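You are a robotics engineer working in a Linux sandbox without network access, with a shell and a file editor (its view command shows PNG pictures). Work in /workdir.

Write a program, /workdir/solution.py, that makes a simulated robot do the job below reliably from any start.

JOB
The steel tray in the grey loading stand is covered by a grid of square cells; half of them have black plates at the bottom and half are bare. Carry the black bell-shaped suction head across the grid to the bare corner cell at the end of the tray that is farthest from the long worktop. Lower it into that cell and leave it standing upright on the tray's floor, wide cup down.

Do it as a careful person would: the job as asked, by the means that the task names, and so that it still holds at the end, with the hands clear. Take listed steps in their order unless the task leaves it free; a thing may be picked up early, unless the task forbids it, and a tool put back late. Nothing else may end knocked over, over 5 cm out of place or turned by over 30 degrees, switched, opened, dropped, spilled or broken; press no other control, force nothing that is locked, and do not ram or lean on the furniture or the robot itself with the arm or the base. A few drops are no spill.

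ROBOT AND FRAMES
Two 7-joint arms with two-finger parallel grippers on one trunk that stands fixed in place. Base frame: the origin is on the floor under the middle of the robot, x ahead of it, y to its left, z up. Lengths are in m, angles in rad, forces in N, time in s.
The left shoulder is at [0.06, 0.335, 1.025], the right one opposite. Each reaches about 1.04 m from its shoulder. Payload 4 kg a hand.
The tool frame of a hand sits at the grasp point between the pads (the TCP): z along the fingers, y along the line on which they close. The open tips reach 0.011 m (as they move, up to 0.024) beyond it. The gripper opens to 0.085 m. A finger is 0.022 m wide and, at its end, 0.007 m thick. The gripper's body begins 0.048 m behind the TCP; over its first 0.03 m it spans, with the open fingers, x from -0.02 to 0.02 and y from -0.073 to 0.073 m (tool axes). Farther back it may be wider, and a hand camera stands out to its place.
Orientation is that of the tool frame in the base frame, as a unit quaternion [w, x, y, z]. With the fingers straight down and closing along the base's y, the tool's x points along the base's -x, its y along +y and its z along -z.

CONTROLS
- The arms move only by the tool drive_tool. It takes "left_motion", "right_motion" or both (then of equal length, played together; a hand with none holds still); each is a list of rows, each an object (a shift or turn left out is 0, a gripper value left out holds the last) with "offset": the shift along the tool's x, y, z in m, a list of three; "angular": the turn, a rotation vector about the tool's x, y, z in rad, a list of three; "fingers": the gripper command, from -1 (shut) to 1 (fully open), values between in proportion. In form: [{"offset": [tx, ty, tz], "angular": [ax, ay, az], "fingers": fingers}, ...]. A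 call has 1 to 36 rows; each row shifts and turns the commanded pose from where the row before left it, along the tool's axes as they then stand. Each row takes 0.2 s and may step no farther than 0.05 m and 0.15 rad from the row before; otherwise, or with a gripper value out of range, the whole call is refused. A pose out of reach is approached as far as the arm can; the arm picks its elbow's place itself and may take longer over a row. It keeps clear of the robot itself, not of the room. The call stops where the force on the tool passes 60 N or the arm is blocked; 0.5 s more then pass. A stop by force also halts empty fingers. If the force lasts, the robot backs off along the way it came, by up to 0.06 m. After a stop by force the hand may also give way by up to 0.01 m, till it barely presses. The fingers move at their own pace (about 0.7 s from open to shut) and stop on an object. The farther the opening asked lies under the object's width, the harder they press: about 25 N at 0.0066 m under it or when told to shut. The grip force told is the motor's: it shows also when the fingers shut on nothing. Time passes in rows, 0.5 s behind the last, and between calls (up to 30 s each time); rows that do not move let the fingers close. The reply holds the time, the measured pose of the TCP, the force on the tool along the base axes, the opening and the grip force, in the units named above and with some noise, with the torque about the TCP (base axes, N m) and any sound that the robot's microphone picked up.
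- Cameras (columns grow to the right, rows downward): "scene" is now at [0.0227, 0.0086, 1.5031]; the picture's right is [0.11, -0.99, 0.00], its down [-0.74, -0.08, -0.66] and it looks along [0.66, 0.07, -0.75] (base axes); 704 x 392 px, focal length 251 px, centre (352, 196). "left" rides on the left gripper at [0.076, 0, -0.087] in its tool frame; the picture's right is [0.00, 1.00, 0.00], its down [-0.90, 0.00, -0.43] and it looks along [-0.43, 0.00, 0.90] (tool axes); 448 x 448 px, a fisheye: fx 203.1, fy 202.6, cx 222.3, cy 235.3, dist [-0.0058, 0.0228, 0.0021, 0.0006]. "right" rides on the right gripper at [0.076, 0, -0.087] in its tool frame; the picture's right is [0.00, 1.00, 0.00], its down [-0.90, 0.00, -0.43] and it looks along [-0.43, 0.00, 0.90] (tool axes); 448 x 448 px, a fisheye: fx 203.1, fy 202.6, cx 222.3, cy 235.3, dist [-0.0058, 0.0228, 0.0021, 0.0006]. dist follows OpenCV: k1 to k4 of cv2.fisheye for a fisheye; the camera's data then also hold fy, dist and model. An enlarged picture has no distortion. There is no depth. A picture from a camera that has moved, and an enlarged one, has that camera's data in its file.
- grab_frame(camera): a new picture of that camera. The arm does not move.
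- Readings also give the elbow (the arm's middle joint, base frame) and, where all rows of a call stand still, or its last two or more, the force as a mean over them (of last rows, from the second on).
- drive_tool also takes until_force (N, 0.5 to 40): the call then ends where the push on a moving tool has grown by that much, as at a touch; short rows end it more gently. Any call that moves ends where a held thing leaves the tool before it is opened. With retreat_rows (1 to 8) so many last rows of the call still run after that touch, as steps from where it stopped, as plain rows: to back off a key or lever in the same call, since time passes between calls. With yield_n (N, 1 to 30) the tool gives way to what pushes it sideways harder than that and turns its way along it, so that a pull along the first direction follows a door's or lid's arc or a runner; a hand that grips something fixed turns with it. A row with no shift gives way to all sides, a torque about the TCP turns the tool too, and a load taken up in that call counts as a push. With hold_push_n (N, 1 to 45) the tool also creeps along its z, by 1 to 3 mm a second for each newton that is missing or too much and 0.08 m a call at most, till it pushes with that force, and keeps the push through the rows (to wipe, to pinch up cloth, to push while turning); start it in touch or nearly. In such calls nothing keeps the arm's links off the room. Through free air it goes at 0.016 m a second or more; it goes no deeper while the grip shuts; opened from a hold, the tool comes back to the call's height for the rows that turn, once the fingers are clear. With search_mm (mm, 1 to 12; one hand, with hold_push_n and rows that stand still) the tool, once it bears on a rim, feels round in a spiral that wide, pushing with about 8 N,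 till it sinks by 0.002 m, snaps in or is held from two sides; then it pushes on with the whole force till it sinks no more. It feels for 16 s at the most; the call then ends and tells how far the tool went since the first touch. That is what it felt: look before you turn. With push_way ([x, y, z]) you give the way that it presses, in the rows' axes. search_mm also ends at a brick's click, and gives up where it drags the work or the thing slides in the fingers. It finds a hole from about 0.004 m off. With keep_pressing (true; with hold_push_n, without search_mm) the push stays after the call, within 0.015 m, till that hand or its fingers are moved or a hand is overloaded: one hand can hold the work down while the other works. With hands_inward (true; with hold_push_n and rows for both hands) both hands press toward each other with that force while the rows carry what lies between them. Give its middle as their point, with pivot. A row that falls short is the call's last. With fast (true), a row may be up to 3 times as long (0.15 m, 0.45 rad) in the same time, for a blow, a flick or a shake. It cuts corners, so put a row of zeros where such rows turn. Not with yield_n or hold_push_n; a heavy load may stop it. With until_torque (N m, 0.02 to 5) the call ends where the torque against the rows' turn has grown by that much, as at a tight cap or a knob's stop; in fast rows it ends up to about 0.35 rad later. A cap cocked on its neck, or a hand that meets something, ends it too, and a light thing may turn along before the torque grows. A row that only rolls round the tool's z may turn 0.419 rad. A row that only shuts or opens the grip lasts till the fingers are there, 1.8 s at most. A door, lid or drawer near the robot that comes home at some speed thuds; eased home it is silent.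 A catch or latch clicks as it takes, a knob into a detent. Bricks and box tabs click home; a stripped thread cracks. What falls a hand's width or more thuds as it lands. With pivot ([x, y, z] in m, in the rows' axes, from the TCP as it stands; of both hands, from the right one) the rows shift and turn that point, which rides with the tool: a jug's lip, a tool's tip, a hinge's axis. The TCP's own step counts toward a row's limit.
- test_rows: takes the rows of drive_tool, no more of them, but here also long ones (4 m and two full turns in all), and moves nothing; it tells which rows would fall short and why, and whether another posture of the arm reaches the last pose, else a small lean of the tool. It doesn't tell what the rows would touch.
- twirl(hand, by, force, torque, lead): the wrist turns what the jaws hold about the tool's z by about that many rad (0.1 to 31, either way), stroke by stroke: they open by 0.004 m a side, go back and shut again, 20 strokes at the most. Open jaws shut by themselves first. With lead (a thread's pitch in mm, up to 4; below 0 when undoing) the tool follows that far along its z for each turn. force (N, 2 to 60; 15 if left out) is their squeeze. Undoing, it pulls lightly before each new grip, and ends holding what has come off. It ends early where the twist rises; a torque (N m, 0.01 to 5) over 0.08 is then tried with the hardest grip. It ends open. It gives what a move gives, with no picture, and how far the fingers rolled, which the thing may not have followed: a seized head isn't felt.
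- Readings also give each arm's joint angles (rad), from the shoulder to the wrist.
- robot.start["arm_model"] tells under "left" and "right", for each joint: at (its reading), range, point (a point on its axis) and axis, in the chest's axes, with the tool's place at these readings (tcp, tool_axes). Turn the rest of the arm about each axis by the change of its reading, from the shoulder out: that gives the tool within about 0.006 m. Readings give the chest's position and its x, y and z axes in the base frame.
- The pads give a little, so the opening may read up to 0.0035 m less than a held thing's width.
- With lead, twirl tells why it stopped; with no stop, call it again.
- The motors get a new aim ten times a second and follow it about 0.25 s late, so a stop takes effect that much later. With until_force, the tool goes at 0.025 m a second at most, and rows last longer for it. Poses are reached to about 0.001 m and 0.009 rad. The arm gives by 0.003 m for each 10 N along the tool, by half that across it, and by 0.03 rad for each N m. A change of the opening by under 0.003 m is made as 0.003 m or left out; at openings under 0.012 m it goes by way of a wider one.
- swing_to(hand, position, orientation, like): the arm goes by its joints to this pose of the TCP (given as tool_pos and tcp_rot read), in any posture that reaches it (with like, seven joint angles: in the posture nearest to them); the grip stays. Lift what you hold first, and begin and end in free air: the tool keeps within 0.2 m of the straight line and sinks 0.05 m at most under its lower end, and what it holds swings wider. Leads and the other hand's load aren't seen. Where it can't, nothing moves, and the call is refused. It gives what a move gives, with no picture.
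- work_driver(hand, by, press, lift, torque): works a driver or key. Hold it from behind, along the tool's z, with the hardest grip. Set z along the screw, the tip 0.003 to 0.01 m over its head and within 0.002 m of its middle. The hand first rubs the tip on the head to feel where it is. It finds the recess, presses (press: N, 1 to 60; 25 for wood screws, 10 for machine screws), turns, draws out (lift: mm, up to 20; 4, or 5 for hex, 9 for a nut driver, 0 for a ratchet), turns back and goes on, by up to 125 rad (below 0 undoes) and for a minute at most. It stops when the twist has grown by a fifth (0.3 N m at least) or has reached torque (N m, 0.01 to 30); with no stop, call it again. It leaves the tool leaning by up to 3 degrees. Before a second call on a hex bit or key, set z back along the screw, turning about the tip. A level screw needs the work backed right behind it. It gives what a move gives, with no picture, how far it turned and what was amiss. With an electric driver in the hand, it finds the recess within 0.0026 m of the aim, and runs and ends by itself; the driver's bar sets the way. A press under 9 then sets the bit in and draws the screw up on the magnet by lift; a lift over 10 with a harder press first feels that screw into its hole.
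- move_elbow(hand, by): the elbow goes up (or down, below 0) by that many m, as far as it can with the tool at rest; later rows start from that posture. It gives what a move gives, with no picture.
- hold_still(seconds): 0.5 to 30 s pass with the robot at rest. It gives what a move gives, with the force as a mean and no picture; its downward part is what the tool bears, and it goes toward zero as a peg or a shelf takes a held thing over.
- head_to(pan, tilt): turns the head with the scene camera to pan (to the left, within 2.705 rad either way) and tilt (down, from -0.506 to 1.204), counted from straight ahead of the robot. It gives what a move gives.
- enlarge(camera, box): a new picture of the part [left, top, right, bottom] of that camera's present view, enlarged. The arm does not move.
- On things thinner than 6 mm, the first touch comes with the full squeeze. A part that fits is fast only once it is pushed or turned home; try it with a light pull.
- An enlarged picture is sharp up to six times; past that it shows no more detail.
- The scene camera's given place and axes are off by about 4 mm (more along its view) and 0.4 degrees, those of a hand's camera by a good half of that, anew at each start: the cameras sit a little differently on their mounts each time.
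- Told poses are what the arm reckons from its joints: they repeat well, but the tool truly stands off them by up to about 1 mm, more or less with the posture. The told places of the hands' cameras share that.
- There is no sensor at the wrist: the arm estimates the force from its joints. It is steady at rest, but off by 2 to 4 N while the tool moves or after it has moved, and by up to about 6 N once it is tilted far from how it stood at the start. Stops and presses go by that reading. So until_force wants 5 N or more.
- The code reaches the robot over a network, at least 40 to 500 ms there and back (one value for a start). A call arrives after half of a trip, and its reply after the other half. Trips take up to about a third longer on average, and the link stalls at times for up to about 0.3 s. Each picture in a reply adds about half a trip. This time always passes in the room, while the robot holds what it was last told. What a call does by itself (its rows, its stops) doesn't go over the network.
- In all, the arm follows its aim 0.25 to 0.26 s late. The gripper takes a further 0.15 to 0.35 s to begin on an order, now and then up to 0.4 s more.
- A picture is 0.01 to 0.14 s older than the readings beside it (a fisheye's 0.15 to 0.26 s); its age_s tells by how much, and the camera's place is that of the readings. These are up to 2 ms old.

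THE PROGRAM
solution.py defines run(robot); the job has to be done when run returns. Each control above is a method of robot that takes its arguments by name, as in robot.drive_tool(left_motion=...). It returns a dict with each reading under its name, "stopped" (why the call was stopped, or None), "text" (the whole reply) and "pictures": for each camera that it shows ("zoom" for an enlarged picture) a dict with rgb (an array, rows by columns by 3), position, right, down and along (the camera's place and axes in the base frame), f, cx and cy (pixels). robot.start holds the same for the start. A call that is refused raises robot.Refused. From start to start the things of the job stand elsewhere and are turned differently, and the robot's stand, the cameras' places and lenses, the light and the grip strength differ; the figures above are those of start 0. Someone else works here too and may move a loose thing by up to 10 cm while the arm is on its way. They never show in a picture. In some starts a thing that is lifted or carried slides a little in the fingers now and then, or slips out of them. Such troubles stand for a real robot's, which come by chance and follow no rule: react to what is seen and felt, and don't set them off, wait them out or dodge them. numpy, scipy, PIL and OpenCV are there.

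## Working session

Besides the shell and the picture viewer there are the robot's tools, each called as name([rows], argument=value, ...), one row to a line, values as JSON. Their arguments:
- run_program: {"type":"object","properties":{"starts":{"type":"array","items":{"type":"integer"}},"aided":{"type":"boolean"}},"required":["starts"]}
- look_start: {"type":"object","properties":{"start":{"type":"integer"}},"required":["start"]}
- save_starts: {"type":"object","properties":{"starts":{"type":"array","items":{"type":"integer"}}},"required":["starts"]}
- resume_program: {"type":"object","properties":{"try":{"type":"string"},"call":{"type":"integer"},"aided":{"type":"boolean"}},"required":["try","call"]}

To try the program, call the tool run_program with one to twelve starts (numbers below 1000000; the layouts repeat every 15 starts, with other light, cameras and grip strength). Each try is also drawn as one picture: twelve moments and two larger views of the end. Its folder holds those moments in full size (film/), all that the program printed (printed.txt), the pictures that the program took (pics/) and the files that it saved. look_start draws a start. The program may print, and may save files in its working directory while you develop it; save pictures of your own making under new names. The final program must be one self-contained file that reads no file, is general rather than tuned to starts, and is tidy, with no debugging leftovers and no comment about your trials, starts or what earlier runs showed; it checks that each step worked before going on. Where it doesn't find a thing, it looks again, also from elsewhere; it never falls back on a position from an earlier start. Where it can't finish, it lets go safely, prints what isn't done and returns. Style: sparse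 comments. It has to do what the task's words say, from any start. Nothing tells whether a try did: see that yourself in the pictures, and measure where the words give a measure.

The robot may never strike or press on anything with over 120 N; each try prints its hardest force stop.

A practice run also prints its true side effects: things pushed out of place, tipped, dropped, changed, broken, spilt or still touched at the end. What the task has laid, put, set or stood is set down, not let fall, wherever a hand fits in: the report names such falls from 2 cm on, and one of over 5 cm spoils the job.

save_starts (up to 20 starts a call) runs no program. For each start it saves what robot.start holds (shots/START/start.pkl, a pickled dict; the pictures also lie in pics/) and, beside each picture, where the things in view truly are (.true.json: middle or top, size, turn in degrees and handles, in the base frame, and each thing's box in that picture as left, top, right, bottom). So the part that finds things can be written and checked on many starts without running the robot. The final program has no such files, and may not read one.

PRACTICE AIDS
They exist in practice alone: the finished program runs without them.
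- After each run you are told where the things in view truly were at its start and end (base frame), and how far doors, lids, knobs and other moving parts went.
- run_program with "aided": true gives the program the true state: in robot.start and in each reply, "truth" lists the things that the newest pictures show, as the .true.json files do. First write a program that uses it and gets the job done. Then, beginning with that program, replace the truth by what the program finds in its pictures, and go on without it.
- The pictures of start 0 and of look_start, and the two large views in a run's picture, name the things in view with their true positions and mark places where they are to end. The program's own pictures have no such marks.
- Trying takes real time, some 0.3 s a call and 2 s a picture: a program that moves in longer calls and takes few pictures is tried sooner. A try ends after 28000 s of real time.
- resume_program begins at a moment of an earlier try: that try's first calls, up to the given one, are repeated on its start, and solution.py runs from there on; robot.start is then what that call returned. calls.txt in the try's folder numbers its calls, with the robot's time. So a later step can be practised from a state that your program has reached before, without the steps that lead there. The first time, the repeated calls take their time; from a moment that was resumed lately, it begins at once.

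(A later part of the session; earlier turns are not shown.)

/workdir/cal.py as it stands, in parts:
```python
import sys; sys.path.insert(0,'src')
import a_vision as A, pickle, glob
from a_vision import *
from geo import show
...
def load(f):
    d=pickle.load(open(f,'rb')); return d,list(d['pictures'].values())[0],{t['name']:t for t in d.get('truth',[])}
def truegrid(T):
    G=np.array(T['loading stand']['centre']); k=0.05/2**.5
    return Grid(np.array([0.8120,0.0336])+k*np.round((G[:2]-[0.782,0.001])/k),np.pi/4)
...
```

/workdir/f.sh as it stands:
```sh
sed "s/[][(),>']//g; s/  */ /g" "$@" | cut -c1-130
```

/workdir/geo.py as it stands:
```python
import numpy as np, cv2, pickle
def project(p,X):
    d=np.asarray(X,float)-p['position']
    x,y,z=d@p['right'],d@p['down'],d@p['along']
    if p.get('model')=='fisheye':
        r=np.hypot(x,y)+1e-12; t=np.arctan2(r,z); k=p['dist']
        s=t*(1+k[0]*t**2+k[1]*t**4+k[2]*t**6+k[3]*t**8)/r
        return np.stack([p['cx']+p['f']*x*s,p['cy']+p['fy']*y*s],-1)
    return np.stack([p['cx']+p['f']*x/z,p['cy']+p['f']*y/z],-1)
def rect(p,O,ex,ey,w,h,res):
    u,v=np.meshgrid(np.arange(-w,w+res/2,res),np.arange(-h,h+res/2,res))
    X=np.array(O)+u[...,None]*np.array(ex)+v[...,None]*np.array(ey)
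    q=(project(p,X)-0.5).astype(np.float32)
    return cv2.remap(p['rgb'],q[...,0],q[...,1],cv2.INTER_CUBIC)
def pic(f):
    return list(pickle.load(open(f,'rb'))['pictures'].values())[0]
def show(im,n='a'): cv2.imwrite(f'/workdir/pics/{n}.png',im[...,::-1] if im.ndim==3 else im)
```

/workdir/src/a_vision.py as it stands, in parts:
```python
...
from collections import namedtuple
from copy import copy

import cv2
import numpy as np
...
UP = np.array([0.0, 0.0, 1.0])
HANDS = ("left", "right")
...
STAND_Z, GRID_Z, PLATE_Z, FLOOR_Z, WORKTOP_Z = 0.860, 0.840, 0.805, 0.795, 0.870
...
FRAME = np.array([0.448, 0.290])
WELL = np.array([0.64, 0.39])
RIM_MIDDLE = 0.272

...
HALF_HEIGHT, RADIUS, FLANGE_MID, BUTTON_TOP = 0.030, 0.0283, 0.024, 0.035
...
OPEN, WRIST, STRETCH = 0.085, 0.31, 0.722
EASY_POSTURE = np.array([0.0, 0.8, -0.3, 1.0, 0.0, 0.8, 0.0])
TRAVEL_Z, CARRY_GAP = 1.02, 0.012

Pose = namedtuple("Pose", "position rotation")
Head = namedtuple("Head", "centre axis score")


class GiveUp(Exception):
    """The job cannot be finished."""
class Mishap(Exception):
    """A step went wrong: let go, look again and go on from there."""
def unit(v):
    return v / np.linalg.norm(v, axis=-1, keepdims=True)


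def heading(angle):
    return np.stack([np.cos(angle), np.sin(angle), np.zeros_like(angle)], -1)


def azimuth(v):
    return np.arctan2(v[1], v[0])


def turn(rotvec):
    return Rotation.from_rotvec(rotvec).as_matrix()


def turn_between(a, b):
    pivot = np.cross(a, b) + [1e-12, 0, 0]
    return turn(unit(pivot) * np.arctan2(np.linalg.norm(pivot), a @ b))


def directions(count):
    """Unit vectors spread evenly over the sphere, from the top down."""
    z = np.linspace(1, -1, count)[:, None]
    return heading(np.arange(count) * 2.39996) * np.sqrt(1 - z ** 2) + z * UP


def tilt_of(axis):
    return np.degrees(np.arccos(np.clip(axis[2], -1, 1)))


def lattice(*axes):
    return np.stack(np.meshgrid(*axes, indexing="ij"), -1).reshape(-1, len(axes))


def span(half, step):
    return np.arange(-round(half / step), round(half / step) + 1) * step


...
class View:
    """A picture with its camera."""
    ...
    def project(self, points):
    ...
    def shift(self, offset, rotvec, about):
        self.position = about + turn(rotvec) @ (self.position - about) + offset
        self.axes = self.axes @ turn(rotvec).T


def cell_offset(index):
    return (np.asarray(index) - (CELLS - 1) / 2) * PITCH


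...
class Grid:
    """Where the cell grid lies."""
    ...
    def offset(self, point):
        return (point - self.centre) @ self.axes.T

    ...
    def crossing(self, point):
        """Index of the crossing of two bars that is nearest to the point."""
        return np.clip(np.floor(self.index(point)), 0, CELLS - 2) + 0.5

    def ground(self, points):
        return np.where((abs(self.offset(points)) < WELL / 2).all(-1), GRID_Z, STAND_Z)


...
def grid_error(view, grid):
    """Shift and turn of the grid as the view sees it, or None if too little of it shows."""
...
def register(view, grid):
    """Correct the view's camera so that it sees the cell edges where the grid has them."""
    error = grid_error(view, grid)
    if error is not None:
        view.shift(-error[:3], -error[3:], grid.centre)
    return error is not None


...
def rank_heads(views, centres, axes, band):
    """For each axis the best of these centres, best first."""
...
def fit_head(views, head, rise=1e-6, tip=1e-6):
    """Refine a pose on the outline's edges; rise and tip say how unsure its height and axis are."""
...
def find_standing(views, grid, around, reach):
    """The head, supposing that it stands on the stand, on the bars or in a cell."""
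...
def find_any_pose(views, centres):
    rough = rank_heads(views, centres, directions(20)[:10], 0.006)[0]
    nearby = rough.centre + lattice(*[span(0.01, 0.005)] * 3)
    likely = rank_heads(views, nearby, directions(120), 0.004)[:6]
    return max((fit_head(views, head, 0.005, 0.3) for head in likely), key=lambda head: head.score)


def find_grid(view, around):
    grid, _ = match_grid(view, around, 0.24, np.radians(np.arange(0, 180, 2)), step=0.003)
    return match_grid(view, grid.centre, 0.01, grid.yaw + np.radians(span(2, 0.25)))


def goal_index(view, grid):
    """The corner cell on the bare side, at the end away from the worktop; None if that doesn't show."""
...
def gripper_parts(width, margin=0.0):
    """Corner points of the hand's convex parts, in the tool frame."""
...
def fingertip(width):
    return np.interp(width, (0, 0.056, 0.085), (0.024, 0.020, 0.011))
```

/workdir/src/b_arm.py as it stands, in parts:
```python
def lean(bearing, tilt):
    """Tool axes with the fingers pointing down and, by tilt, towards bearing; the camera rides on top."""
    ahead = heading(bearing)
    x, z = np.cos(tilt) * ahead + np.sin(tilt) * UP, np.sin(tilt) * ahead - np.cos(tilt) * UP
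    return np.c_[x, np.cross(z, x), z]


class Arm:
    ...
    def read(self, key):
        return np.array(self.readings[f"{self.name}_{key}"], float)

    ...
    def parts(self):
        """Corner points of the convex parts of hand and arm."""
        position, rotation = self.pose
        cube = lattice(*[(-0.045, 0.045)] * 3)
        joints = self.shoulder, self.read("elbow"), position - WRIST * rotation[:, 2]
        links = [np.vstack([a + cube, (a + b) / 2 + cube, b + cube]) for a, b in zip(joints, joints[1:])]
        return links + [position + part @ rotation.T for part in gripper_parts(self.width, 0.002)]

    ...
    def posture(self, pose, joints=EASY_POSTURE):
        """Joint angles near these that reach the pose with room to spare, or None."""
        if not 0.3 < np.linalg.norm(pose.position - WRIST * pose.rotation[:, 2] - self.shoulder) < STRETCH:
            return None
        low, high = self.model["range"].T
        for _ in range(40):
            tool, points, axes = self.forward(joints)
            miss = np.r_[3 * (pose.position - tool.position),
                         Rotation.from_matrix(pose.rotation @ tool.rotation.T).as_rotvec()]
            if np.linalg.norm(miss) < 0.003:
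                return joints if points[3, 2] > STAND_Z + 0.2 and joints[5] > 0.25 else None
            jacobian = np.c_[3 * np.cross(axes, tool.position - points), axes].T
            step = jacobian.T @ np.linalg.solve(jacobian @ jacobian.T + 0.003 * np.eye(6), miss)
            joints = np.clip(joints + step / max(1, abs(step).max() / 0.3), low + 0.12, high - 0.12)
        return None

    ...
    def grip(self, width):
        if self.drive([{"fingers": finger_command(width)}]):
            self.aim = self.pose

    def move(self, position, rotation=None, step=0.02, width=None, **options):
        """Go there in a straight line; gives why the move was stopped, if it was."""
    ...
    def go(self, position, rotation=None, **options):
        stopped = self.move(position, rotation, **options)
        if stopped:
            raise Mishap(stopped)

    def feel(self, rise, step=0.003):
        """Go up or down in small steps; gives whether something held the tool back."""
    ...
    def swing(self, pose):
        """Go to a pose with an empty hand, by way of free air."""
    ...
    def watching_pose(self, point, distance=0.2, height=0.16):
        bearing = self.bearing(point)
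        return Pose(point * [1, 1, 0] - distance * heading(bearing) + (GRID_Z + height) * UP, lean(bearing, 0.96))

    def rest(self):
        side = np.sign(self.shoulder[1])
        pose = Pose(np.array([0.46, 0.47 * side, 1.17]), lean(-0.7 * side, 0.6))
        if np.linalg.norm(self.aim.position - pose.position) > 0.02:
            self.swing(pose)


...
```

```bash
cd /workdir && sed -i 's/ and joints\[5\] > 0.25 else None/ else None/' src/b_arm.py && cat > src/c_job.py <<'E'


def grasp_pose(head, bearing, tilt, depth):
    """Pads across the flange; depth runs from the very fingertips (0) to the whole pad (1)."""
    rotation = turn_between(UP, head.axis) @ lean(bearing, tilt)
    shallow = np.array([-0.007 * np.sin(tilt), 0, 0.015])
    deep = min(0.012, 0.008 / np.sin(tilt)) * np.array([np.sin(tilt), 0, -np.cos(tilt)])
    flange = shallow + depth * (deep - shallow)
    return Pose(head.centre + FLANGE_MID * head.axis - rotation @ flange, rotation)


def foot_height(head):
    return head.centre[2] - HALF_HEIGHT * abs(head.axis[2]) - RADIUS * np.hypot(*head.axis[:2])


def is_standing(head):
    return tilt_of(head.axis) < 1


class Job:
    def __init__(self, robot):
        self.robot, self.readings = robot, dict(robot.start)
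        self.arms = [Arm(robot, self.readings, name) for name in HANDS]
        self.grid = self.goal = None
        self.head = None
        self.held = self.mark = None

    # Looking

    def view(self, picture):
        return View(picture, [part for arm in self.arms for part in arm.parts()])

    def frame(self, camera):
        return self.view(self.robot.grab_frame(camera=camera)["pictures"][camera])

    def close_up(self, camera, point, radius, wide=None):
        wide = wide or self.frame(camera)
        corners = wide.project(point + radius * directions(30))
        size = wide.grey.shape[::-1]
        low = np.clip(corners.min(0), 0, np.subtract(size, 40))
        box = np.r_[low, np.clip(corners.max(0), low + 40, size)].astype(int)
        return self.view(self.robot.enlarge(camera=camera, box=box.tolist())["pictures"]["zoom"])

    def working_view(self, arm):
        """A picture from the working hand; the grid is taken to lie where this camera sees it."""
        view = self.frame(arm.name)
        error = grid_error(view, self.grid)
        if error is not None:
            self.grid = Grid(self.grid.centre + error[:3], self.grid.yaw + error[5])
            view.shift(-error[2] * UP, np.zeros(3), self.grid.centre)
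        return view

    def side_view(self, camera, point, radius):
        view = self.close_up(camera, point, radius)
        return [view] if register(view, self.grid) else []

    def scene_view(self, point, reach):
        """A close-up from the scene camera that takes in enough of the grid to be lined up on it."""
        anchor = self.grid.cell(self.grid.crossing(point))
        return self.side_view("scene", (point + anchor) / 2, np.linalg.norm(point - anchor) / 2 + reach + 0.04)

    def survey(self):
        for arm in self.arms:
            arm.rest()
        for pan, tilt in GAZES:
            self.readings.update(self.robot.head_to(pan=pan, tilt=tilt))
            wide = self.frame("scene")
            middle = wide.position + wide.axes[2] * (GRID_Z - wide.position[2]) / wide.axes[2, 2] + 0.1 * heading(pan)
            view = self.close_up("scene", middle, 0.37, wide)
            grid, score = find_grid(view, middle)
            goal = goal_index(wide, grid)
            if score > 0.55 and goal is not None:
                self.grid, self.goal = grid, goal
                register(view, grid)
                return find_standing([view], grid, grid.centre, STAND_REACH)
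        raise GiveUp("the cell grid or its bare corner was not found")

    def judge(self, views, around, reach):
        """The head's pose in these views, or None."""
        if not views:
            return None
        standing = find_standing(views, self.grid, around, reach)
        loose = fit_head(views, standing, 0.005, 0.3)
        if standing.score > FOUND and tilt_of(loose.axis) < 6:
            return standing._replace(axis=UP)
        if len(views) < 3:
            return None
        heights = GRID_Z + np.arange(-0.01, 0.055, 0.012)
        head = find_any_pose(views, around * [1, 1, 0] + lattice(span(reach, 0.01), span(reach, 0.01), heights))
        head = max(head, loose, key=lambda candidate: candidate.score)
        return head if head.score > FOUND else None

    def find_head(self, arm=None):
        """Look where the head was last, then with both hands, then over the whole stand."""
        near = self.head.centre
        head = arm and self.judge([self.working_view(arm)] + self.scene_view(near, 0.04), near, 0.04)
        if not head:
            for watcher in self.arms:
                self.watch(watcher, near, 0.24, 0.2)
            views = [view for name in HANDS for view in self.side_view(name, near, 0.2)]
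            head = self.judge(views + self.scene_view(near, 0.15), near, 0.15)
        for pan, tilt in GAZES[:3]:
            if not head:
                for watcher in self.arms:
                    watcher.rest()
                self.readings.update(self.robot.head_to(pan=pan, tilt=tilt))
                views = [view for name in ("scene", *HANDS) for view in self.side_view(name, self.grid.centre, 0.4)]
                head = self.judge(views, self.grid.centre, STAND_REACH)
        if not head:
            raise GiveUp("the suction head was not found")
        self.head = head

    def watch(self, arm, point, *stand_off):
        pose = arm.watching_pose(point, *stand_off)
        if np.linalg.norm(arm.aim.position - pose.position) > 0.02:
            try:
                arm.rest() if arm.posture(pose) is None else arm.swing(pose)
            except Mishap as mishap:
                print(f"The {arm.name} hand looks from where it is: {mishap}")

    def other(self, arm):
        return self.arms[1 - self.arms.index(arm)]

    # Planning

    def staging(self):
        return self.grid.crossing(self.grid.cell(self.goal))

    def is_home(self):
        off_centre = abs(self.grid.index(self.head.centre) - self.goal).max()
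        return is_standing(self.head) and off_centre < 0.2 and abs(foot_height(self.head) - FLOOR_Z) < 0.003

    def is_staged(self):
        off_centre = abs(self.grid.index(self.head.centre) - self.goal).max()
        return is_standing(self.head) and off_centre < 0.8 and abs(foot_height(self.head) - GRID_Z) < 0.003

    def safe_spot(self, point):
        """The nearest place where the head can be stood: the stand's rim or a crossing of bars."""
        along, across = self.grid.offset(point)
        if abs(across) > WELL[1] / 2:
            return self.grid.point([min(max(along, -0.2), 0.2), np.sign(across) * RIM_MIDDLE], STAND_Z)
        return self.grid.cell(self.grid.crossing(point))

    def route(self, start):
        """Ground points on the way to the crossing beside the goal, along the rim and the bars."""
        spot, end = self.safe_spot(start), self.staging()
        points = [spot]
        if spot[2] > GRID_Z:
            (along, across), last = self.grid.offset(spot), cell_offset(end)[0]
            stops = np.linspace(along, last, 2 + int(abs(last - along) / 0.09))[1:]
            points = [self.grid.point([stop, across], STAND_Z) for stop in stops]
            points.append(self.grid.point([last, np.sign(across) * FRAME[1] / 2], STAND_Z - 0.005))
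            points.append(self.safe_spot(points[-1]))
        index = self.grid.crossing(points[-1])
        for way in (0, 1):
            while index[way] != end[way]:
                index[way] += np.sign(end[way] - index[way])
                points.append(self.grid.cell(index))
        return points

    def clearance(self, pose):
        points = np.vstack(gripper_parts(2 * RADIUS) + gripper_parts(OPEN)) @ pose.rotation.T + pose.position
        return (points[:, 2] - self.grid.ground(points)).min()

    def plan(self, destination, depths):
        """The most upright grasp from which a hand can stand the head at the destination."""
        head, plans = self.head, []
        for arm, tilt, depth in product(self.arms, np.radians(np.arange(12, 72, 5)), depths):
            ending = grasp_pose(Head(destination + HALF_HEIGHT * UP, UP, 1), arm.bearing(destination), tilt, depth)
            if arm.posture(ending) is None or self.clearance(ending) < 0.001:
                continue
            for twist in np.radians(np.arange(-180, 180, 15)):
                bearing = arm.bearing(head.centre) + twist
                pose = grasp_pose(head, bearing, tilt, depth)
                joints = arm.posture(pose) if abs(pose.rotation[2, 1]) < 0.5 and self.clearance(pose) > 0.001 else None
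                if joints is not None:
                    straight_wrist = max(0, 0.35 - abs(joints[5]))
                    cost = (tilt - depth + 0.25 * abs(joints[6]) + 2 * straight_wrist + abs(pose.rotation[2, 1])
                            + 0.1 * abs(twist))
                    plans.append((cost, Grasp(arm, bearing, tilt, depth)))
        if not plans:
            raise GiveUp("no hand can take the suction head as it lies")
        return min(plans, key=lambda plan: plan[0])[1]

    # Handling

    def track(self, arm):
        """Find the head again with the hand's own camera; gives how far it is from where it was."""
        view, before = self.working_view(arm), self.head
        spots = before.centre + lattice(span(0.12, 0.003), span(0.12, 0.003), [0])
        head = fit_head([view], rank_heads([view], spots, [before.axis], 0.0025)[0])
        if head.score < FOUND:
            raise Mishap("the head is not where it was")
        self.head = head
        return np.linalg.norm(head.centre - before.centre)

    def approach(self, grasp):
        """Bring the open fingers round the flange, following the head if it is moved."""
        arm = grasp.arm

        def at(height):
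            position, rotation = grasp_pose(self.head, *grasp[1:])
            return Pose(position + height * unit(UP - rotation[2, 1] * rotation[:, 1]), rotation)

        if np.linalg.norm(arm.aim.position - at(0.07).position) > 0.08 or not np.allclose(
                arm.aim.rotation, at(0).rotation, atol=0.4):
            arm.swing(at(0.13))
            self.track(arm)
        for _ in range(8):
            arm.go(*at(0.06))
            if self.track(arm) > 0.003:
                continue
            if not arm.move(*at(0), step=0.01, until_force=8) and self.track(arm) < 0.004:
                return at(0)
            arm.go(arm.aim.position * [1, 1, 0] + at(0.06).position * UP)
        raise Mishap("the fingers did not get round the head")

    def vent(self, arm):
        """Break the cup's suction with the button on top of the head."""
        self.let_go(arm)
        self.track(arm)
        arm.grip(0)
        touch = self.head.centre + BUTTON_TOP * UP - arm.aim.rotation @ [-0.009, 0, fingertip(0)]
        arm.go(touch + 0.015 * UP)
        arm.go(touch + 0.001 * UP, step=0.005)
        arm.feel(-0.006, step=0.002)
        arm.go(touch + 0.02 * UP, step=0.005)
        arm.grip(OPEN)

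    def pick(self, grasp):
        arm = grasp.arm
        for _ in range(5):
            pose = self.approach(grasp)
            may_stick = is_standing(self.head) and abs(foot_height(self.head) - GRID_Z) > 0.003
            start = pose.position - may_stick * np.clip(self.clearance(pose) - 0.001, 0, 0.002) * UP
            arm.go(start)
            arm.grip(2 * RADIUS + 0.004)
            if may_stick:
                # Closing fingers grow longer and would press the cup tight, so they close on the way up.
                arm.go(start + 0.009 * UP, step=0.0015, width=2 * RADIUS - 0.002)
                if (arm.aim.position - arm.pose.position)[2] > 0.0016:
                    arm.go(start + 0.003 * UP)
                    self.vent(arm)
                    continue
            arm.grip(0)
            self.check_grip(arm)
            self.head = self.head._replace(centre=self.head.centre + may_stick * 0.008 * UP)
            view = self.working_view(arm)
            self.hold(arm, fit_head([view], self.head, 1e-6 + may_stick * 0.001), view)
            return
        raise Mishap("the cup keeps sticking")

    def check_grip(self, arm):
        if abs(arm.width - 2 * RADIUS) > 0.005:
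            raise Mishap("the head is not in the fingers")

    def hold(self, arm, head, view):
        """Note how the head sits in the hand, and where the hand's camera sees its top."""
        if head.score < FOUND:
            raise Mishap("the head does not show in the fingers")
        position, rotation = arm.pose
        self.head, self.held = head, Head((head.centre - position) @ rotation, head.axis @ rotation, head.score)
        self.mark = self.sight(view)

    def sight(self, view):
        head = fit_head([view], self.head, 0.004, 0.03)
        top = view.axes @ (head.centre + HALF_HEIGHT * head.axis - view.position)
        return top * [1, 1, 0.5] if head.score > FOUND else np.full(3, np.nan)

    def follow(self, arm):
        position, rotation = arm.pose
        self.head = Head(position + rotation @ self.held.centre, rotation @ self.held.axis, self.held.score)

    def bring(self, arm, foot, rotation=None, **options):
        """Move so that the middle of the cup's rim comes to foot."""
        rotation = arm.aim.rotation if rotation is None else rotation
        try:
            arm.go(foot - rotation @ (self.held.centre - HALF_HEIGHT * self.held.axis), rotation, **options)
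        finally:
            self.follow(arm)
        self.check_grip(arm)

    def has_slid(self, arm):
        """Check the head in the fingers, and measure it anew if it has moved there."""
        self.check_grip(arm)
        self.follow(arm)
        view = self.working_view(arm)
        if np.linalg.norm(self.sight(view) - self.mark) < 0.0015:
            return False
        views = [view] + self.scene_view(self.head.centre, 0.03)
        centres = self.head.centre + lattice(span(0.024, 0.008), [0], span(0.024, 0.008)) @ arm.aim.rotation.T
        self.hold(arm, find_any_pose(views, centres), view)
        print(f"The head slid in the {arm.name} hand.")
        return True

    def level(self, arm, bearing=None):
        """Turn the hand till the head hangs upright, if the arm allows."""
        rotation = turn_between(self.head.axis, UP) @ arm.aim.rotation
        if bearing is not None:
            rotation = turn((bearing - azimuth(np.cross(UP, rotation[:, 1]))) * UP) @ rotation
        centre = self.head.centre * [1, 1, 0] + (self.grid.ground(self.head.centre) + 0.05) * UP
        pose = Pose(centre - rotation @ self.held.centre, rotation)
        if arm.posture(pose) is None or self.clearance(pose) < 0.015:
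            raise Mishap("the head cannot be turned upright in this grip")
        arm.go(arm.aim.position + max(0, centre[2] - self.head.centre[2]) * UP)
        arm.go(*pose)
        self.follow(arm)

    def stand(self, arm, spot):
        if tilt_of(self.head.axis) > 4:
            self.level(arm)
        foot = self.head.centre - HALF_HEIGHT * self.head.axis
        if foot[2] < spot[2] + 0.005:
            self.bring(arm, foot * [1, 1, 0] + (spot[2] + 0.008) * UP)
        self.bring(arm, spot + 0.006 * UP)
        if not arm.feel(-0.015):
            raise Mishap("the head met nothing to stand on")
        arm.go(arm.aim.position + 0.002 * UP)

    def let_go(self, arm):
        if arm.width < 2 * RADIUS + 0.006:
            arm.grip(2 * RADIUS + 0.008)
        arm.grip(OPEN)
        if arm.aim.position[2] < TRAVEL_Z - 0.06:
            arm.move(arm.aim.position + 0.06 * UP)
        self.held = None

    def lift_out(self, arm):
        """Draw the head straight up out of the cell that it has sunk into."""
        if tilt_of(self.head.axis) < 10:
            cell = self.grid.cell(np.round(self.grid.index(self.head.centre)), foot_height(self.head))
            self.bring(arm, cell, step=0.003)
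        rise = self.grid.ground(self.head.centre) + 0.006 - foot_height(self.head)
        arm.go(arm.aim.position + rise * UP, step=0.004, until_force=10)
        self.has_slid(arm)

    def carry(self, grasp):
        """Carry the head towards the goal; a poor grip is renewed at the first safe spot."""
        arm = grasp.arm
        if foot_height(self.head) < self.grid.ground(self.head.centre) + 0.004:
            self.lift_out(arm) if foot_height(self.head) < GRID_Z - 0.003 else arm.go(arm.aim.position + 0.008 * UP)
            self.follow(arm)
        if tilt_of(self.head.axis) > 4:
            self.level(arm, arm.bearing(self.head.centre))
        route = self.route(self.head.centre) if grasp.depth > 0.4 else []
        for done, point in enumerate(route):
            twist = arm.bearing(route[-1]) - azimuth(np.cross(UP, arm.aim.rotation[:, 1]))
            twist = (twist + np.pi) % (2 * np.pi) - np.pi
            self.bring(arm, point + CARRY_GAP * UP, turn(twist / (len(route) - done) * UP) @ arm.aim.rotation)
            if self.has_slid(arm):
                break
        self.stand(arm, self.safe_spot(self.head.centre))

    def line_up(self, arm):
        """Measure the held cup against the cell edges with the other hand's camera."""
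        self.follow(arm)
        views = self.side_view(self.other(arm).name, self.grid.cell(self.staging(), GRID_Z + 0.01), 0.085)
        head = views and fit_head(views, self.head)
        if head and head.score > FOUND:
            position, rotation = arm.pose
            self.held = self.held._replace(centre=(head.centre - position) @ rotation)

    def insert(self, grasp):
        arm = grasp.arm
        arm.go(arm.aim.position + 0.004 * UP)
        self.bring(arm, self.grid.cell(self.goal) + 0.004 * UP, step=0.015)
        for nudge in NUDGES:
            if self.has_slid(arm):
                return self.stand(arm, self.grid.cell(self.staging()))
            self.line_up(arm)
            self.bring(arm, self.grid.cell(self.goal) + nudge @ self.grid.axes + 0.003 * UP)
            above = arm.aim.position
            if not arm.feel(-0.009):
                break
            arm.go(above)
        else:
            return self.stand(arm, self.grid.cell(self.staging()))
        arm.move(above - (GRID_Z - FLOOR_Z) * UP, step=0.005, until_force=6)
        self.check_grip(arm)
        if arm.feel(-0.008, step=0.002):
            arm.go(arm.aim.position + 0.0015 * UP)
        return self.follow(arm)

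    def advance(self):
        """One pick and one setting down; gives the arm that did it."""
        staged = self.is_staged()
        if staged:
            grasp = self.plan(self.grid.cell(self.goal, FLOOR_Z), [0])
            self.watch(self.other(grasp.arm), self.grid.cell(self.goal))
        else:
            free = is_standing(self.head) and foot_height(self.head) > GRID_Z - 0.003
            destination = self.grid.cell(self.staging()) if free else self.safe_spot(self.head.centre)
            grasp = self.plan(destination, [1] if free else [0, 0.3, 0.6, 1])
            self.other(grasp.arm).rest()
        try:
            self.pick(grasp)
            self.insert(grasp) if staged else self.carry(grasp)
        except Mishap as mishap:
            print(f"Looking again: {mishap}")
        self.let_go(grasp.arm)
        return grasp.arm

    def work(self):
        self.head = self.survey()
        if self.head.score < FOUND:
            self.find_head()
        for _ in range(20):
            if self.is_home():
                return
            self.find_head(self.advance())
        raise GiveUp("too many tries went wrong")


def run(robot):
    job = Job(robot)
    try:
        job.work()
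        print("The suction head stands in the bare corner cell.")
    except (GiveUp, Mishap, robot.Refused) as reason:
        print(f"Not done, the suction head does not stand in the corner cell: {reason}")
        for arm in job.arms:
            job.let_go(arm)
E
python - <<'E'
s=open('/workdir/src/a_vision.py').read()
s=s.replace('''TRAVEL_Z, CARRY_GAP = 1.02, 0.012
''','''TRAVEL_Z, CARRY_GAP = 1.02, 0.012
GAZES = ((0.0, 0.8), (-0.3, 0.75), (0.3, 0.75), (0.0, 1.0), (-0.7, 0.8), (0.7, 0.8))
NUDGES = 0.001 * np.array([(0, 0), (0, 0.7), (0, -0.7), (0, 0), (0, 1.4), (0, -1.4), (1.5, 0), (-1.5, 0), (0, 2.2), (0, -2.2)])
FOUND = 0.5
''').replace("RIM_MIDDLE = 0.272","RIM_MIDDLE, STAND_REACH = 0.272, 0.45").replace('''Head = namedtuple("Head", "centre axis score")
''','''Head = namedtuple("Head", "centre axis score")
Grasp = namedtuple("Grasp", "arm bearing tilt depth")
''').replace("from copy import copy\n","from copy import copy\nfrom itertools import product\n")
open('/workdir/src/a_vision.py','w').write(s)
E
cat > src/z_dev.py <<'E'


# ---- development harness (not part of the final program)
import sys, pickle, traceback, time
_run = run
class Spy:
    def __init__(s, r):
        s.r = r; s.Refused = r.Refused; s.start = dict(r.start); s.last = dict(r.start); s.n = 0; s.T = None
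        if 'arm_model' not in s.start:
            s.start['arm_model'] = MODEL; s.start.update(r.hold_still(seconds=0.5)); s.last = dict(s.start)
    def __getattr__(s, k):
        def call(**a):
            rep = getattr(s.r, k)(**a); s.n += 1; s.last.update(rep)
            t = {t['name']: t for t in rep.get('truth', [])}.get('suction head'); s.T = t or s.T
            if k in ('grab_frame', 'enlarge'):
                pickle.dump(s.last, open('p%03d.pkl' % s.n, 'wb')); print('  #%d' % s.n, k, a['camera'], file=s.full)
            elif k != 'head_to':
                h = a.get('hand') or ('left' if 'left_motion' in a else 'right'); rows = a.get(h + '_motion', [])
                print('  #%d' % s.n, k[:5], h[0], len(rows), 't', rep['time_s'], rep[h + '_tool_pos'], 'F', rep[h + '_contact_force'], 'w', rep[h + '_gripper_width'], 'T', t and (t['centre'], t['tilt']), (rep['stopped'] or '')[:90], [l for l in rep['text'].split('\n') if 'sound' in l] or '', file=s.full)
            return rep
        return call
class Tee:
    def __init__(s, *f): s.f = f
    def write(s, x):
        for f in s.f: f.write(x)
    def flush(s): pass
def run(robot):
    spy = Spy(robot); spy.full = open('full.txt', 'w', buffering=1); out = sys.stdout
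    sys.stdout = Tee(open('log.txt', 'w', buffering=1), spy.full); np.set_printoptions(precision=1, suppress=True, linewidth=200)
    def wrap(name):
        f = getattr(Job, name)
        def g(self, *a, **k):
            r = f(self, *a, **k); h, T = (r if name == 'survey' else self.head), spy.T
            if isinstance(r, Grasp): x = (r.arm.name, round(np.degrees(r.bearing)), round(np.degrees(r.tilt)), r.depth)
            elif name == 'sight': x = (r - self.mark) * 1e3 if self.mark is not None else ''
            else: x = r if isinstance(r, bool) else ''
            if name == 'line_up': self.follow(a[0]); h = self.head
            print('#%d' % spy.n, 't%.0f' % spy.last['time_s'], name, x, 'idx', self.grid.index(h.centre), 'z%.3f tilt %.0f s%.2f' % (h.centre[2], tilt_of(h.axis), h.score), *(('| err', (h.centre - T['centre']) * 1e3, 'T', T['tilt']) if T else ()), file=spy.full if name in ('sight', 'track', 'stand', 'level') or r is False else sys.stdout)
            return r
        setattr(Job, name, g)
    for n in 'survey find_head plan track vent pick has_slid sight level stand line_up insert lift_out'.split(): wrap(n)
    try: _run(spy)
    except Exception: traceback.print_exc(file=sys.stdout); print('CRASH', file=out)
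    sys.stdout = out
E
python -c "
import pickle;d=pickle.load(open('shots/0/start.pkl','rb'));open('src/y_model.py','w').write('\nMODEL='+repr(d['arm_model'])+'\n')"
cat > dev.sh <<'E'
cat src/a_vision.py src/b_arm.py src/c_job.py > prog.py; cat prog.py src/y_model.py src/z_dev.py $1 > solution.py; python -c "import solution"
E
sh dev.sh; sed -i 's/^import a_vision as A/import prog as A/; s/^from a_vision/from prog/' cal.py
cat > t.py <<'E'
from cal import *
import time,types
for st in range(15):
    d=pickle.load(open('shots/%d/start.pkl'%st,'rb')); import json
    T={t['name']:t for f in glob.glob('shots/%d/**/*.true.json'%st,recursive=True) for t in (lambda j: j if isinstance(j,list) else j['things'])(json.load(open(f)))}
    j=Job(types.SimpleNamespace(start=d)); j.grid=truegrid(T); j.goal=np.array([0,0])
    if 'suction head' not in T: print(st,'hidden'); continue
    j.head=Head(np.array(T['suction head']['centre']),UP,1); t=time.time()
    g=j.plan(j.grid.cell(j.staging()),[1]); print(st,j.grid.offset(j.head.centre),g.arm.name,np.degrees([g.bearing,g.tilt]),g.arm.posture(grasp_pose(j.head,*g[1:])),len(j.route(j.head.centre)),round(time.time()-t,1),end=' ')
    j.head=Head(j.grid.cell(j.staging(),0.87),UP,1); g=j.plan(j.grid.cell(j.goal,FLOOR_Z),[0]); print(g.arm.name,np.degrees([g.bearing,g.tilt]))
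E
python t.py
```

```text
0 [0.08 0.27] left [-4.67 27.  ] [-0.    0.59 -0.11  1.66  0.14  0.42 -0.1 ] 7 0.7 right [18.07 12.  ]
1 [0.18 0.28] left [-3.48 32.  ] [-0.    0.69 -0.09  1.52  0.13  0.38 -0.1 ] 8 0.5 right [12.69 12.  ]
2 [-0.05  0.28] right [49.6 12. ] [ 0.75  0.91 -0.28  0.94  0.25  1.11 -0.12] 5 1.0 right [19.93 12.  ]
3 [-0.07  0.25] right [47.37 12.  ] [ 0.69  0.85 -0.28  1.08  0.25  1.03 -0.13] 5 1.2 right [19.93 12.  ]
4 [-0.11  0.27] right [45.01 12.  ] [ 0.67  0.87 -0.26  1.03  0.24  1.06 -0.13] 5 0.9 right [17.99 12.  ]
5 [0.19 0.28] left [ 3.33 22.  ] [-0.11  0.76 -0.1   1.29  0.11  0.72 -0.08] 8 0.5 right [18.06 12.  ]
6 [0.13 0.28] left [-4.14 22.  ] [-0.02  0.61 -0.13  1.58  0.13  0.57 -0.09] 7 0.7 right [16.2 12. ]
7 [0.13 0.24] left [-6.68 22.  ] [ 0.02  0.66 -0.13  1.48  0.14  0.62 -0.09] 7 0.6 right [16.11 12.  ]
8 [-0.21  0.28] right [61.19 12.  ] [ 0.48  0.56 -0.42  1.67  0.25  0.76  0.08] 5 1.6 right [15.67 12.  ]
9 [0.04 0.26] left [-4.75 17.  ] [-0.01  0.55 -0.14  1.66  0.13  0.64 -0.11] 6 0.8 right [21.61 12.  ]
10 [0.15 0.25] left [-4.42 27.  ] [-0.    0.64 -0.11  1.56  0.14  0.47 -0.1 ] 8 0.7 right [16.16 12.  ]
11 [0.02 0.25] right [39.78 17.  ] [ 0.62  1.06 -0.23  0.64  0.22  1.16 -0.07] 6 0.7 right [12.71 12.  ]
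12 [0.09 0.27] left [-8.16 22.  ] [ 0.04  0.57 -0.14  1.65  0.14  0.54 -0.11] 7 0.7 right [16.17 12.  ]
13 [-0.04  0.28] right [45.62 12.  ] [ 0.73  1.08 -0.25  0.56  0.23  1.3  -0.07] 6 0.9 right [18.02 12.  ]
14 [-0.14  0.25] right [48.24 12.  ] [ 0.66  0.7  -0.3   1.39  0.25  0.88 -0.17] 5 1.5 right [19.91 12.  ]
```

run_program(starts=[1,8,3,7], aided=true)

```text
start 1: the program ran to its end; ended at 166 s after 130 calls; force stops 0; side effects: none; picture: runs/011_start1/film.png
truly, at the start (base frame, m): suction head middle [0.742, 0.293, 0.89], turned -102.0 degrees; first outer open grid cell top [0.764, -0.224, 0.795], turned 135.0 degrees; loading stand middle [0.782, -0.07, 0.43], turned 135.0 degrees; disc deburrer plug middle [0.321, 0.396, 0.912], turned 135.0 degrees; disc deburrer cord middle [0.357, 0.453, 0.896]; abrasive disc middle [0.245, 0.528, 0.961], turned to 0.0 degrees (shut 0.0, open 360.0); machined bush middle [0.49, 0.571, 0.902], turned 135.0 degrees; finished part carrier middle [0.467, 0.594, 0.876], turned 135.0 degrees; red-ringed short bush middle [0.444, 0.617, 0.902], turned 135.0 degrees
truly, at the end (base frame, m): suction head middle [0.764, -0.223, 0.825], turned -125.0 degrees; first outer open grid cell top [0.764, -0.224, 0.795], turned 135.0 degrees; loading stand middle [0.782, -0.07, 0.43], turned 135.0 degrees; vent button middle [0.764, -0.223, 0.857], slid to -0.0 (shut 0.0, open 0.003); steel cell grid middle [0.813, -0.038, 0.817], turned 135.0 degrees; black nest plate middle [0.697, -0.062, 0.8], turned 135.0 degrees; steel parts tray middle [0.814, -0.037, 0.812], turned 135.0 degrees; sliding carrier plate middle [0.832, -0.025, 0.826], slid to 0.0 (shut 0.0, open 0.24); black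 nest plate middle [0.837, 0.078, 0.8], turned 135.0 degrees; aluminium blank middle [1.149, -0.283, 0.903], turned 135.0 degrees; aluminium blank middle [1.197, -0.235, 0.903], turned 135.0 degrees; aluminium blank middle [1.195, -0.329, 0.903], turned 135.0 degrees
truly, parts that move: abrasive disc turns from 0 (shut) to 360 (open) degrees: 0 at the start, 0 to 0 on the way, 0 at the end; vent button slides from 0 (shut) to 3 (open) mm: -0 at the start, -0 to 3 on the way, -0 at the end; sliding carrier plate slides from 0 (shut) to 240 (open) mm: 0 at the start, 0 to 0 on the way, 0 at the end

start 8: the program ran to its end; ended at 97 s after 81 calls; force stops 0; side effects: none; picture: runs/011_start8/film.png
truly, at the start (base frame, m): suction head middle [0.424, 0.047, 0.89], turned -138.0 degrees; first outer open grid cell top [0.728, -0.188, 0.795], turned 135.0 degrees; loading stand middle [0.746, -0.034, 0.43], turned 135.0 degrees; vent button middle [0.424, 0.047, 0.922], slid to -0.0 (shut 0.0, open 0.003); black nest plate middle [0.662, -0.026, 0.8], turned 135.0 degrees; disc deburrer plug middle [0.286, 0.431, 0.912], turned 135.0 degrees; steel cell grid middle [0.777, -0.003, 0.817], turned 135.0 degrees; disc deburrer cord middle [0.321, 0.489, 0.896]; sliding carrier plate middle [0.796, 0.01, 0.826], slid to 0.0 (shut 0.0, open 0.24); steel parts tray middle [0.778, -0.001, 0.812], turned 135.0 degrees
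truly, at the end (base frame, m): suction head middle [0.639, -0.05, 0.87], turned -166.0 degrees; first outer open grid cell top [0.728, -0.188, 0.795], turned 135.0 degrees; loading stand middle [0.746, -0.034, 0.43], turned 135.0 degrees; machined bush middle [0.454, 0.606, 0.902], turned 135.0 degrees; disc deburrer plug middle [0.286, 0.431, 0.912], turned 135.0 degrees; disc deburrer cord middle [0.321, 0.489, 0.896]; machined bush middle [0.502, 0.654, 0.902], turned 135.0 degrees; red-ringed short bush middle [0.408, 0.652, 0.902], turned 135.0 degrees; finished part carrier middle [0.431, 0.629, 0.876], turned 135.0 degrees; abrasive disc middle [0.21, 0.564, 0.961], turned to 0.0 degrees (shut 0.0, open 360.0); machined bush middle [0.456, 0.7, 0.902], turned 135.0 degrees; square cover plate middle [0.688, 0.603, 0.871], turned 131.0 degrees; square cover plate middle [0.764, 0.53, 0.871], turned 136.0 degrees
truly, parts that move: vent button slides from 0 (shut) to 3 (open) mm: -0 at the start, -0 to 3 on the way, -0 at the end; sliding carrier plate slides from 0 (shut) to 240 (open) mm: 0 at the start, 0 to 0 on the way, 0 at the end; abrasive disc turns from 0 (shut) to 360 (open) degrees: 0 at the start, 0 to 0 on the way, 0 at the end

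start 3: the program ran to its end; ended at 152 s after 96 calls; force stops 0; side effects: none; picture: runs/011_start3/film.png
truly, at the start (base frame, m): suction head middle [0.518, 0.16, 0.89], turned -33.0 degrees; first outer open grid cell top [0.693, -0.153, 0.795], turned 135.0 degrees; loading stand middle [0.711, 0.001, 0.43], turned 135.0 degrees; disc deburrer plug middle [0.25, 0.467, 0.912], turned 135.0 degrees
truly, at the end (base frame, m): suction head middle [0.601, -0.014, 0.87], turned -49.0 degrees; first outer open grid cell top [0.693, -0.153, 0.795], turned 135.0 degrees; loading stand middle [0.711, 0.001, 0.43], turned 135.0 degrees; machined bush middle [0.419, 0.642, 0.902], turned 135.0 degrees; disc deburrer plug middle [0.25, 0.467, 0.912], turned 135.0 degrees; disc deburrer cord middle [0.286, 0.524, 0.896]; square cover plate middle [0.615, 0.553, 0.871], turned 131.0 degrees; machined bush middle [0.467, 0.689, 0.902], turned 135.0 degrees; finished part carrier middle [0.396, 0.665, 0.876], turned 135.0 degrees; red-ringed short bush middle [0.373, 0.688, 0.902], turned 135.0 degrees; abrasive disc middle [0.175, 0.599, 0.961], turned to 0.0 degrees (shut 0.0, open 360.0); square cover plate middle [0.691, 0.48, 0.871], turned 136.0 degrees; machined bush middle [0.421, 0.735, 0.902], turned 135.0 degrees
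truly, parts that move: abrasive disc turns from 0 (shut) to 360 (open) degrees: 0 at the start, 0 to 0 on the way, 0 at the end; vent button slides from 0 (shut) to 3 (open) mm: -0 at the start, -0 to 3 on the way, -0 at the end; sliding carrier plate slides from 0 (shut) to 240 (open) mm: 0 at the start, 0 to 0 on the way, 0 at the end

start 7: the program ran to its end; ended at 112 s after 96 calls; force stops 0; side effects: none; picture: runs/011_start7/film.png
truly, at the start (base frame, m): suction head middle [0.694, 0.261, 0.89], turned -38.0 degrees; first outer open grid cell top [0.728, -0.188, 0.795], turned 135.0 degrees; loading stand middle [0.746, -0.034, 0.43], turned 135.0 degrees; disc deburrer plug middle [0.286, 0.431, 0.912], turned 135.0 degrees; disc deburrer cord middle [0.321, 0.489, 0.896]; black nest plate middle [0.662, -0.026, 0.8], turned 135.0 degrees; abrasive disc middle [0.21, 0.564, 0.961], turned to 0.0 degrees (shut 0.0, open 360.0)
truly, at the end (base frame, m): suction head middle [0.637, -0.05, 0.87], turned -44.0 degrees; first outer open grid cell top [0.728, -0.188, 0.795], turned 135.0 degrees; loading stand middle [0.746, -0.034, 0.43], turned 135.0 degrees; machined bush middle [0.454, 0.606, 0.902], turned 135.0 degrees; disc deburrer plug middle [0.286, 0.431, 0.912], turned 135.0 degrees; disc deburrer cord middle [0.321, 0.489, 0.896]; machined bush middle [0.502, 0.654, 0.902], turned 135.0 degrees; red-ringed short bush middle [0.408, 0.652, 0.902], turned 135.0 degrees; finished part carrier middle [0.431, 0.629, 0.876], turned 135.0 degrees; abrasive disc middle [0.21, 0.564, 0.961], turned to 0.0 degrees (shut 0.0, open 360.0); machined bush middle [0.456, 0.7, 0.902], turned 135.0 degrees; square cover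 plate middle [0.71, 0.625, 0.871], turned 131.0 degrees; square cover plate middle [0.786, 0.552, 0.871], turned 136.0 degrees
truly, parts that move: abrasive disc turns from 0 (shut) to 360 (open) degrees: 0 at the start, 0 to 0 on the way, 0 at the end; vent button slides from 0 (shut) to 3 (open) mm: -0 at the start, -0 to -0 on the way, -0 at the end; sliding carrier plate slides from 0 (shut) to 240 (open) mm: 0 at the start, 0 to 0 on the way, 0 at the end
```

```bash
cd /workdir && for s in 1 8 3 7; do echo == $s; sh f.sh runs/011_start$s/log.txt; done; grep -v -e enlarge runs/011_start8/full.txt | sh f.sh | sed -n 30,85p
```

```text
== 1
#5 t11 survey idx 5.3 5.9 z0.890 tilt 0 s0.80 | err 2.2 3.5 -0. T 0
#5 t11 plan left -3 32 1 idx 5.3 5.9 z0.890 tilt 0 s0.80 | err 2.2 3.5 -0. T 0
#29 t49 vent idx 4.5 5.6 z0.890 tilt 0 s0.91 | err 1. 0.8 0. T 0
Looking again: stopped in row 1 left hand: the held thing left the tool; the commanded pose is now the measured one
#43 t62 find_head idx 4.5 5.6 z0.890 tilt 0 s0.89 | err 0.3 1.6 -0. T 0
#43 t62 plan left -8 32 1 idx 4.5 5.6 z0.890 tilt 0 s0.89 | err 0.3 1.6 -0. T 0
#63 t88 vent idx 4.5 5.6 z0.890 tilt 0 s0.91 | err 0.2 1.4 0. T 0
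#72 t99 pick idx 4.6 5.6 z0.898 tilt 0 s0.80 | err 0.7 0.9 0.5 T 0
#97 t125 find_head idx 0.5 0.5 z0.870 tilt 0 s0.90 | err 1.4 1.2 0. T 0
#97 t125 plan right 13 12 0 idx 0.5 0.5 z0.870 tilt 0 s0.90 | err 1.4 1.2 0. T 0
#110 t148 pick idx 0.5 0.5 z0.870 tilt 0 s0.87 | err -2.3 -0. -0. T 0
#115 t151 line_up idx -0. 0. z0.874 tilt 0 s0.87 | err -2. -0. 0.3 T 0
#124 t161 insert idx 0. -0. z0.825 tilt 0 s0.87 | err -2. -0.2 0.2 T 0
#130 t165 find_head idx 0. -0. z0.825 tilt 0 s0.62 | err -1.1 -0.3 0. T 0
The suction head stands in the bare corner cell.
== 8
#5 t15 survey idx -0.7 5.9 z0.890 tilt 0 s0.80 | err -6.7 -4. 0. T 0
#5 t15 plan right 61 12 1 idx -0.7 5.9 z0.890 tilt 0 s0.80 | err -6.7 -4. 0. T 0
#27 t48 vent idx -0.7 5.9 z0.890 tilt 0 s0.79 | err 0.6 -0.5 0. T 0
#36 t58 pick idx -0.7 5.9 z0.898 tilt 0 s0.74 | err 1. -0.6 0.6 T 0
Looking again: the head does not show in the fingers
Not done the suction head does not stand in the corner cell: the suction head was not found
== 3
#5 t13 survey idx 1.5 5.3 z0.890 tilt 0 s0.86 | err -2.9 1. -0. T 0
#5 t13 plan right 48 12 1 idx 1.5 5.3 z0.890 tilt 0 s0.86 | err -2.9 1. -0. T 0
Looking again: stopped in row 6 right hand: the held thing left the tool; the commanded pose is now the measured one
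#22 t44 find_head idx 1.7 5.4 z0.890 tilt 0 s0.89 | err 2.1 -0.3 -0. T 0
#22 t44 plan right 48 12 1 idx 1.7 5.4 z0.890 tilt 0 s0.89 | err 2.1 -0.3 -0. T 0
#42 t77 vent idx 1.7 5.4 z0.890 tilt 0 s0.89 | err 2.3 -0.1 -0. T 0
#51 t91 pick idx 1.7 5.4 z0.897 tilt 0 s0.86 | err 2.2 -1. 0.7 T 0
Looking again: the head does not show in the fingers
Not done the suction head does not stand in the corner cell: the suction head was not found
== 7
#5 t10 survey idx 4.4 5.3 z0.890 tilt 0 s0.75 | err -7. 2.7 -0. T 0
#5 t10 plan left -7 22 1 idx 4.4 5.3 z0.890 tilt 0 s0.75 | err -7. 2.7 -0. T 0
#16 t29 pick idx 4.4 5.3 z0.898 tilt 0 s0.69 | err 1.5 -0.1 0.7 T 0
Looking again: the head does not show in the fingers
#40 t50 find_head idx 0.5 3.9 z0.868 tilt 19 s0.54 | err 2.9 -1. 0.6 T 20
#40 t50 plan left -47 12 1 idx 0.5 3.9 z0.868 tilt 19 s0.54 | err 2.9 -1. 0.6 T 20
#51 t70 pick idx 0.5 3.9 z0.868 tilt 19 s0.68 | err 1.3 -0.3 0.6 T 20
#53 t72 lift_out idx 0.5 3.9 z0.883 tilt 19 s0.68 | err 1. -0.8 -0.1 T 19
Looking again: the head does not show in the fingers
Not done the suction head does not stand in the corner cell: the suction head was not found
 #26 drive r 5 t 46.2 0.4271 0.0502 0.9701 F 0.3 1.0 -1.4 w 0.0 T 0.425 0.047 0.89 0 
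 #27 drive r 1 t 48.0 0.4272 0.0499 0.9699 F 0.6 1.5 -0.9 w 0.0847 T 0.425 0.047 0.89 0 
#27 t48 vent idx -0.7 5.9 z0.890 tilt 0 s0.79 | err 0.6 -0.5 0. T 0
 #28 drive r 1 t 48.8 0.4255 0.0457 0.9617 F -0.3 0.2 -0.7 w 0.0847 T 0.425 0.047 0.89 0 
 #29 grab_frame right
#29 t49 track idx -0.7 5.9 z0.890 tilt 0 s0.79 | err 1.1 -0.6 0. T 0
 #30 drive r 7 t 52.0 0.426 0.0462 0.9016 F -1.2 0.9 -0.1 w 0.0847 T 0.425 0.047 0.89 0 
 #31 grab_frame right
#31 t52 track idx -0.7 5.9 z0.890 tilt 0 s0.77 | err 0.7 -0.8 0. T 0
 #32 drive r 1 t 53.0 0.4257 0.0459 0.899 F -1.0 0.5 -0.5 w 0.0847 T 0.425 0.047 0.89 0 
 #33 drive r 1 t 54.4 0.4257 0.0459 0.8991 F -0.9 0.5 -0.5 w 0.0609 T 0.425 0.047 0.89 0 
 #34 drive r 6 t 56.8 0.4253 0.0456 0.9084 F -0.6 1.2 -2.9 w 0.0563 T 0.426 0.046 0.897 0 
 #35 drive r 1 t 57.8 0.4255 0.0458 0.909 F -0.6 1.4 -3.0 w 0.0563 T 0.426 0.046 0.897 0 
 #36 grab_frame right
#36 t58 sight idx -0.7 5.9 z0.898 tilt 0 s0.74 | err 1. -0.6 0.6 T 0
#36 t58 pick idx -0.7 5.9 z0.898 tilt 0 s0.74 | err 1. -0.6 0.6 T 0
 #37 drive r 5 t 59.5 0.4916 0.096 0.9126 F 0.2 -1.3 -2.3 w 0.0563 T 0.492 0.096 0.901 0 
 #38 grab_frame right
#38 t60 sight -0. -0.2 -0.1 idx 0.5 5.7 z0.901 tilt 0 s0.74 | err 1. -0.7 0.2 T 0
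#38 t60 has_slid False idx 0.5 5.7 z0.901 tilt 0 s0.74 | err 1. -0.7 0.2 T 0
 #39 drive r 7 t 61.7 0.5817 0.0063 0.9078 F 1.9 1.3 -1.9 w 0.0563 T 0.582 0.006 0.896 0 
 #40 grab_frame right
#40 t62 sight 0.3 0.2 0.1 idx 0.5 3.7 z0.896 tilt 0 s0.74 | err 0.9 -0.6 0.4 T 0
#40 t62 has_slid False idx 0.5 3.7 z0.896 tilt 0 s0.74 | err 0.9 -0.6 0.4 T 0
 #41 drive r 5 t 63.5 0.6377 -0.0508 0.8928 F -0.2 1.6 -1.3 w 0.0563 T 0.638 -0.051 0.881 0 
 #42 grab_frame right
#42 t64 sight nan nan nan idx 0.5 2.5 z0.881 tilt 0 s0.74 | err 0.8 -0.9 0.4 T 0
 #43 grab_frame scene
Looking again: the head does not show in the fingers
 #45 drive r 1 t 65.9 0.6384 -0.0504 0.8933 F -0.3 3.2 -1.0 w 0.0648 T 0.639 -0.05 0.87 0 
 #46 drive r 1 t 67.1 0.6379 -0.0505 0.8929 F -0.3 2.4 -1.9 w 0.0847 T 0.639 -0.05 0.87 0 
 #47 drive r 3 t 68.3 0.6372 -0.0508 0.9536 F -0.5 -0.5 -1.0 w 0.0847 T 0.639 -0.05 0.87 0 
 #48 grab_frame right
 #49 grab_frame scene
 #51 drive r 5 t 70.4 0.5833 -0.0764 1.0193 F 0.2 0.2 -1.1 w 0.0847 T 0.639 -0.05 0.87 0 
 #52 swing r 0 t 75.2 0.4601 -0.4699 1.17 F 0.2 0.4 -0.1 w 0.0847 T 0.639 -0.05 0.87 0 
 #53 grab_frame left
 #55 grab_frame right
 #57 grab_frame scene
 #60 grab_frame scene
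 #62 grab_frame left
 #64 grab_frame right
 #67 grab_frame scene
 #69 grab_frame left
 #71 grab_frame right
 #74 grab_frame scene
 #76 grab_frame left
 #78 grab_frame right
Not done the suction head does not stand in the corner cell: the suction head was not found
 #80 drive l 1 t 96.3 0.4604 0.4701 1.1701 F -1.3 0.7 -2.6 w 0.0851 T 0.639 -0.05 0.87 0 
 #81 drive r 1 t 97.1 0.4602 -0.4698 1.1699 F 0.1 0.6 0.0 w 0.0847 T 0.639 -0.05 0.87 0 
```

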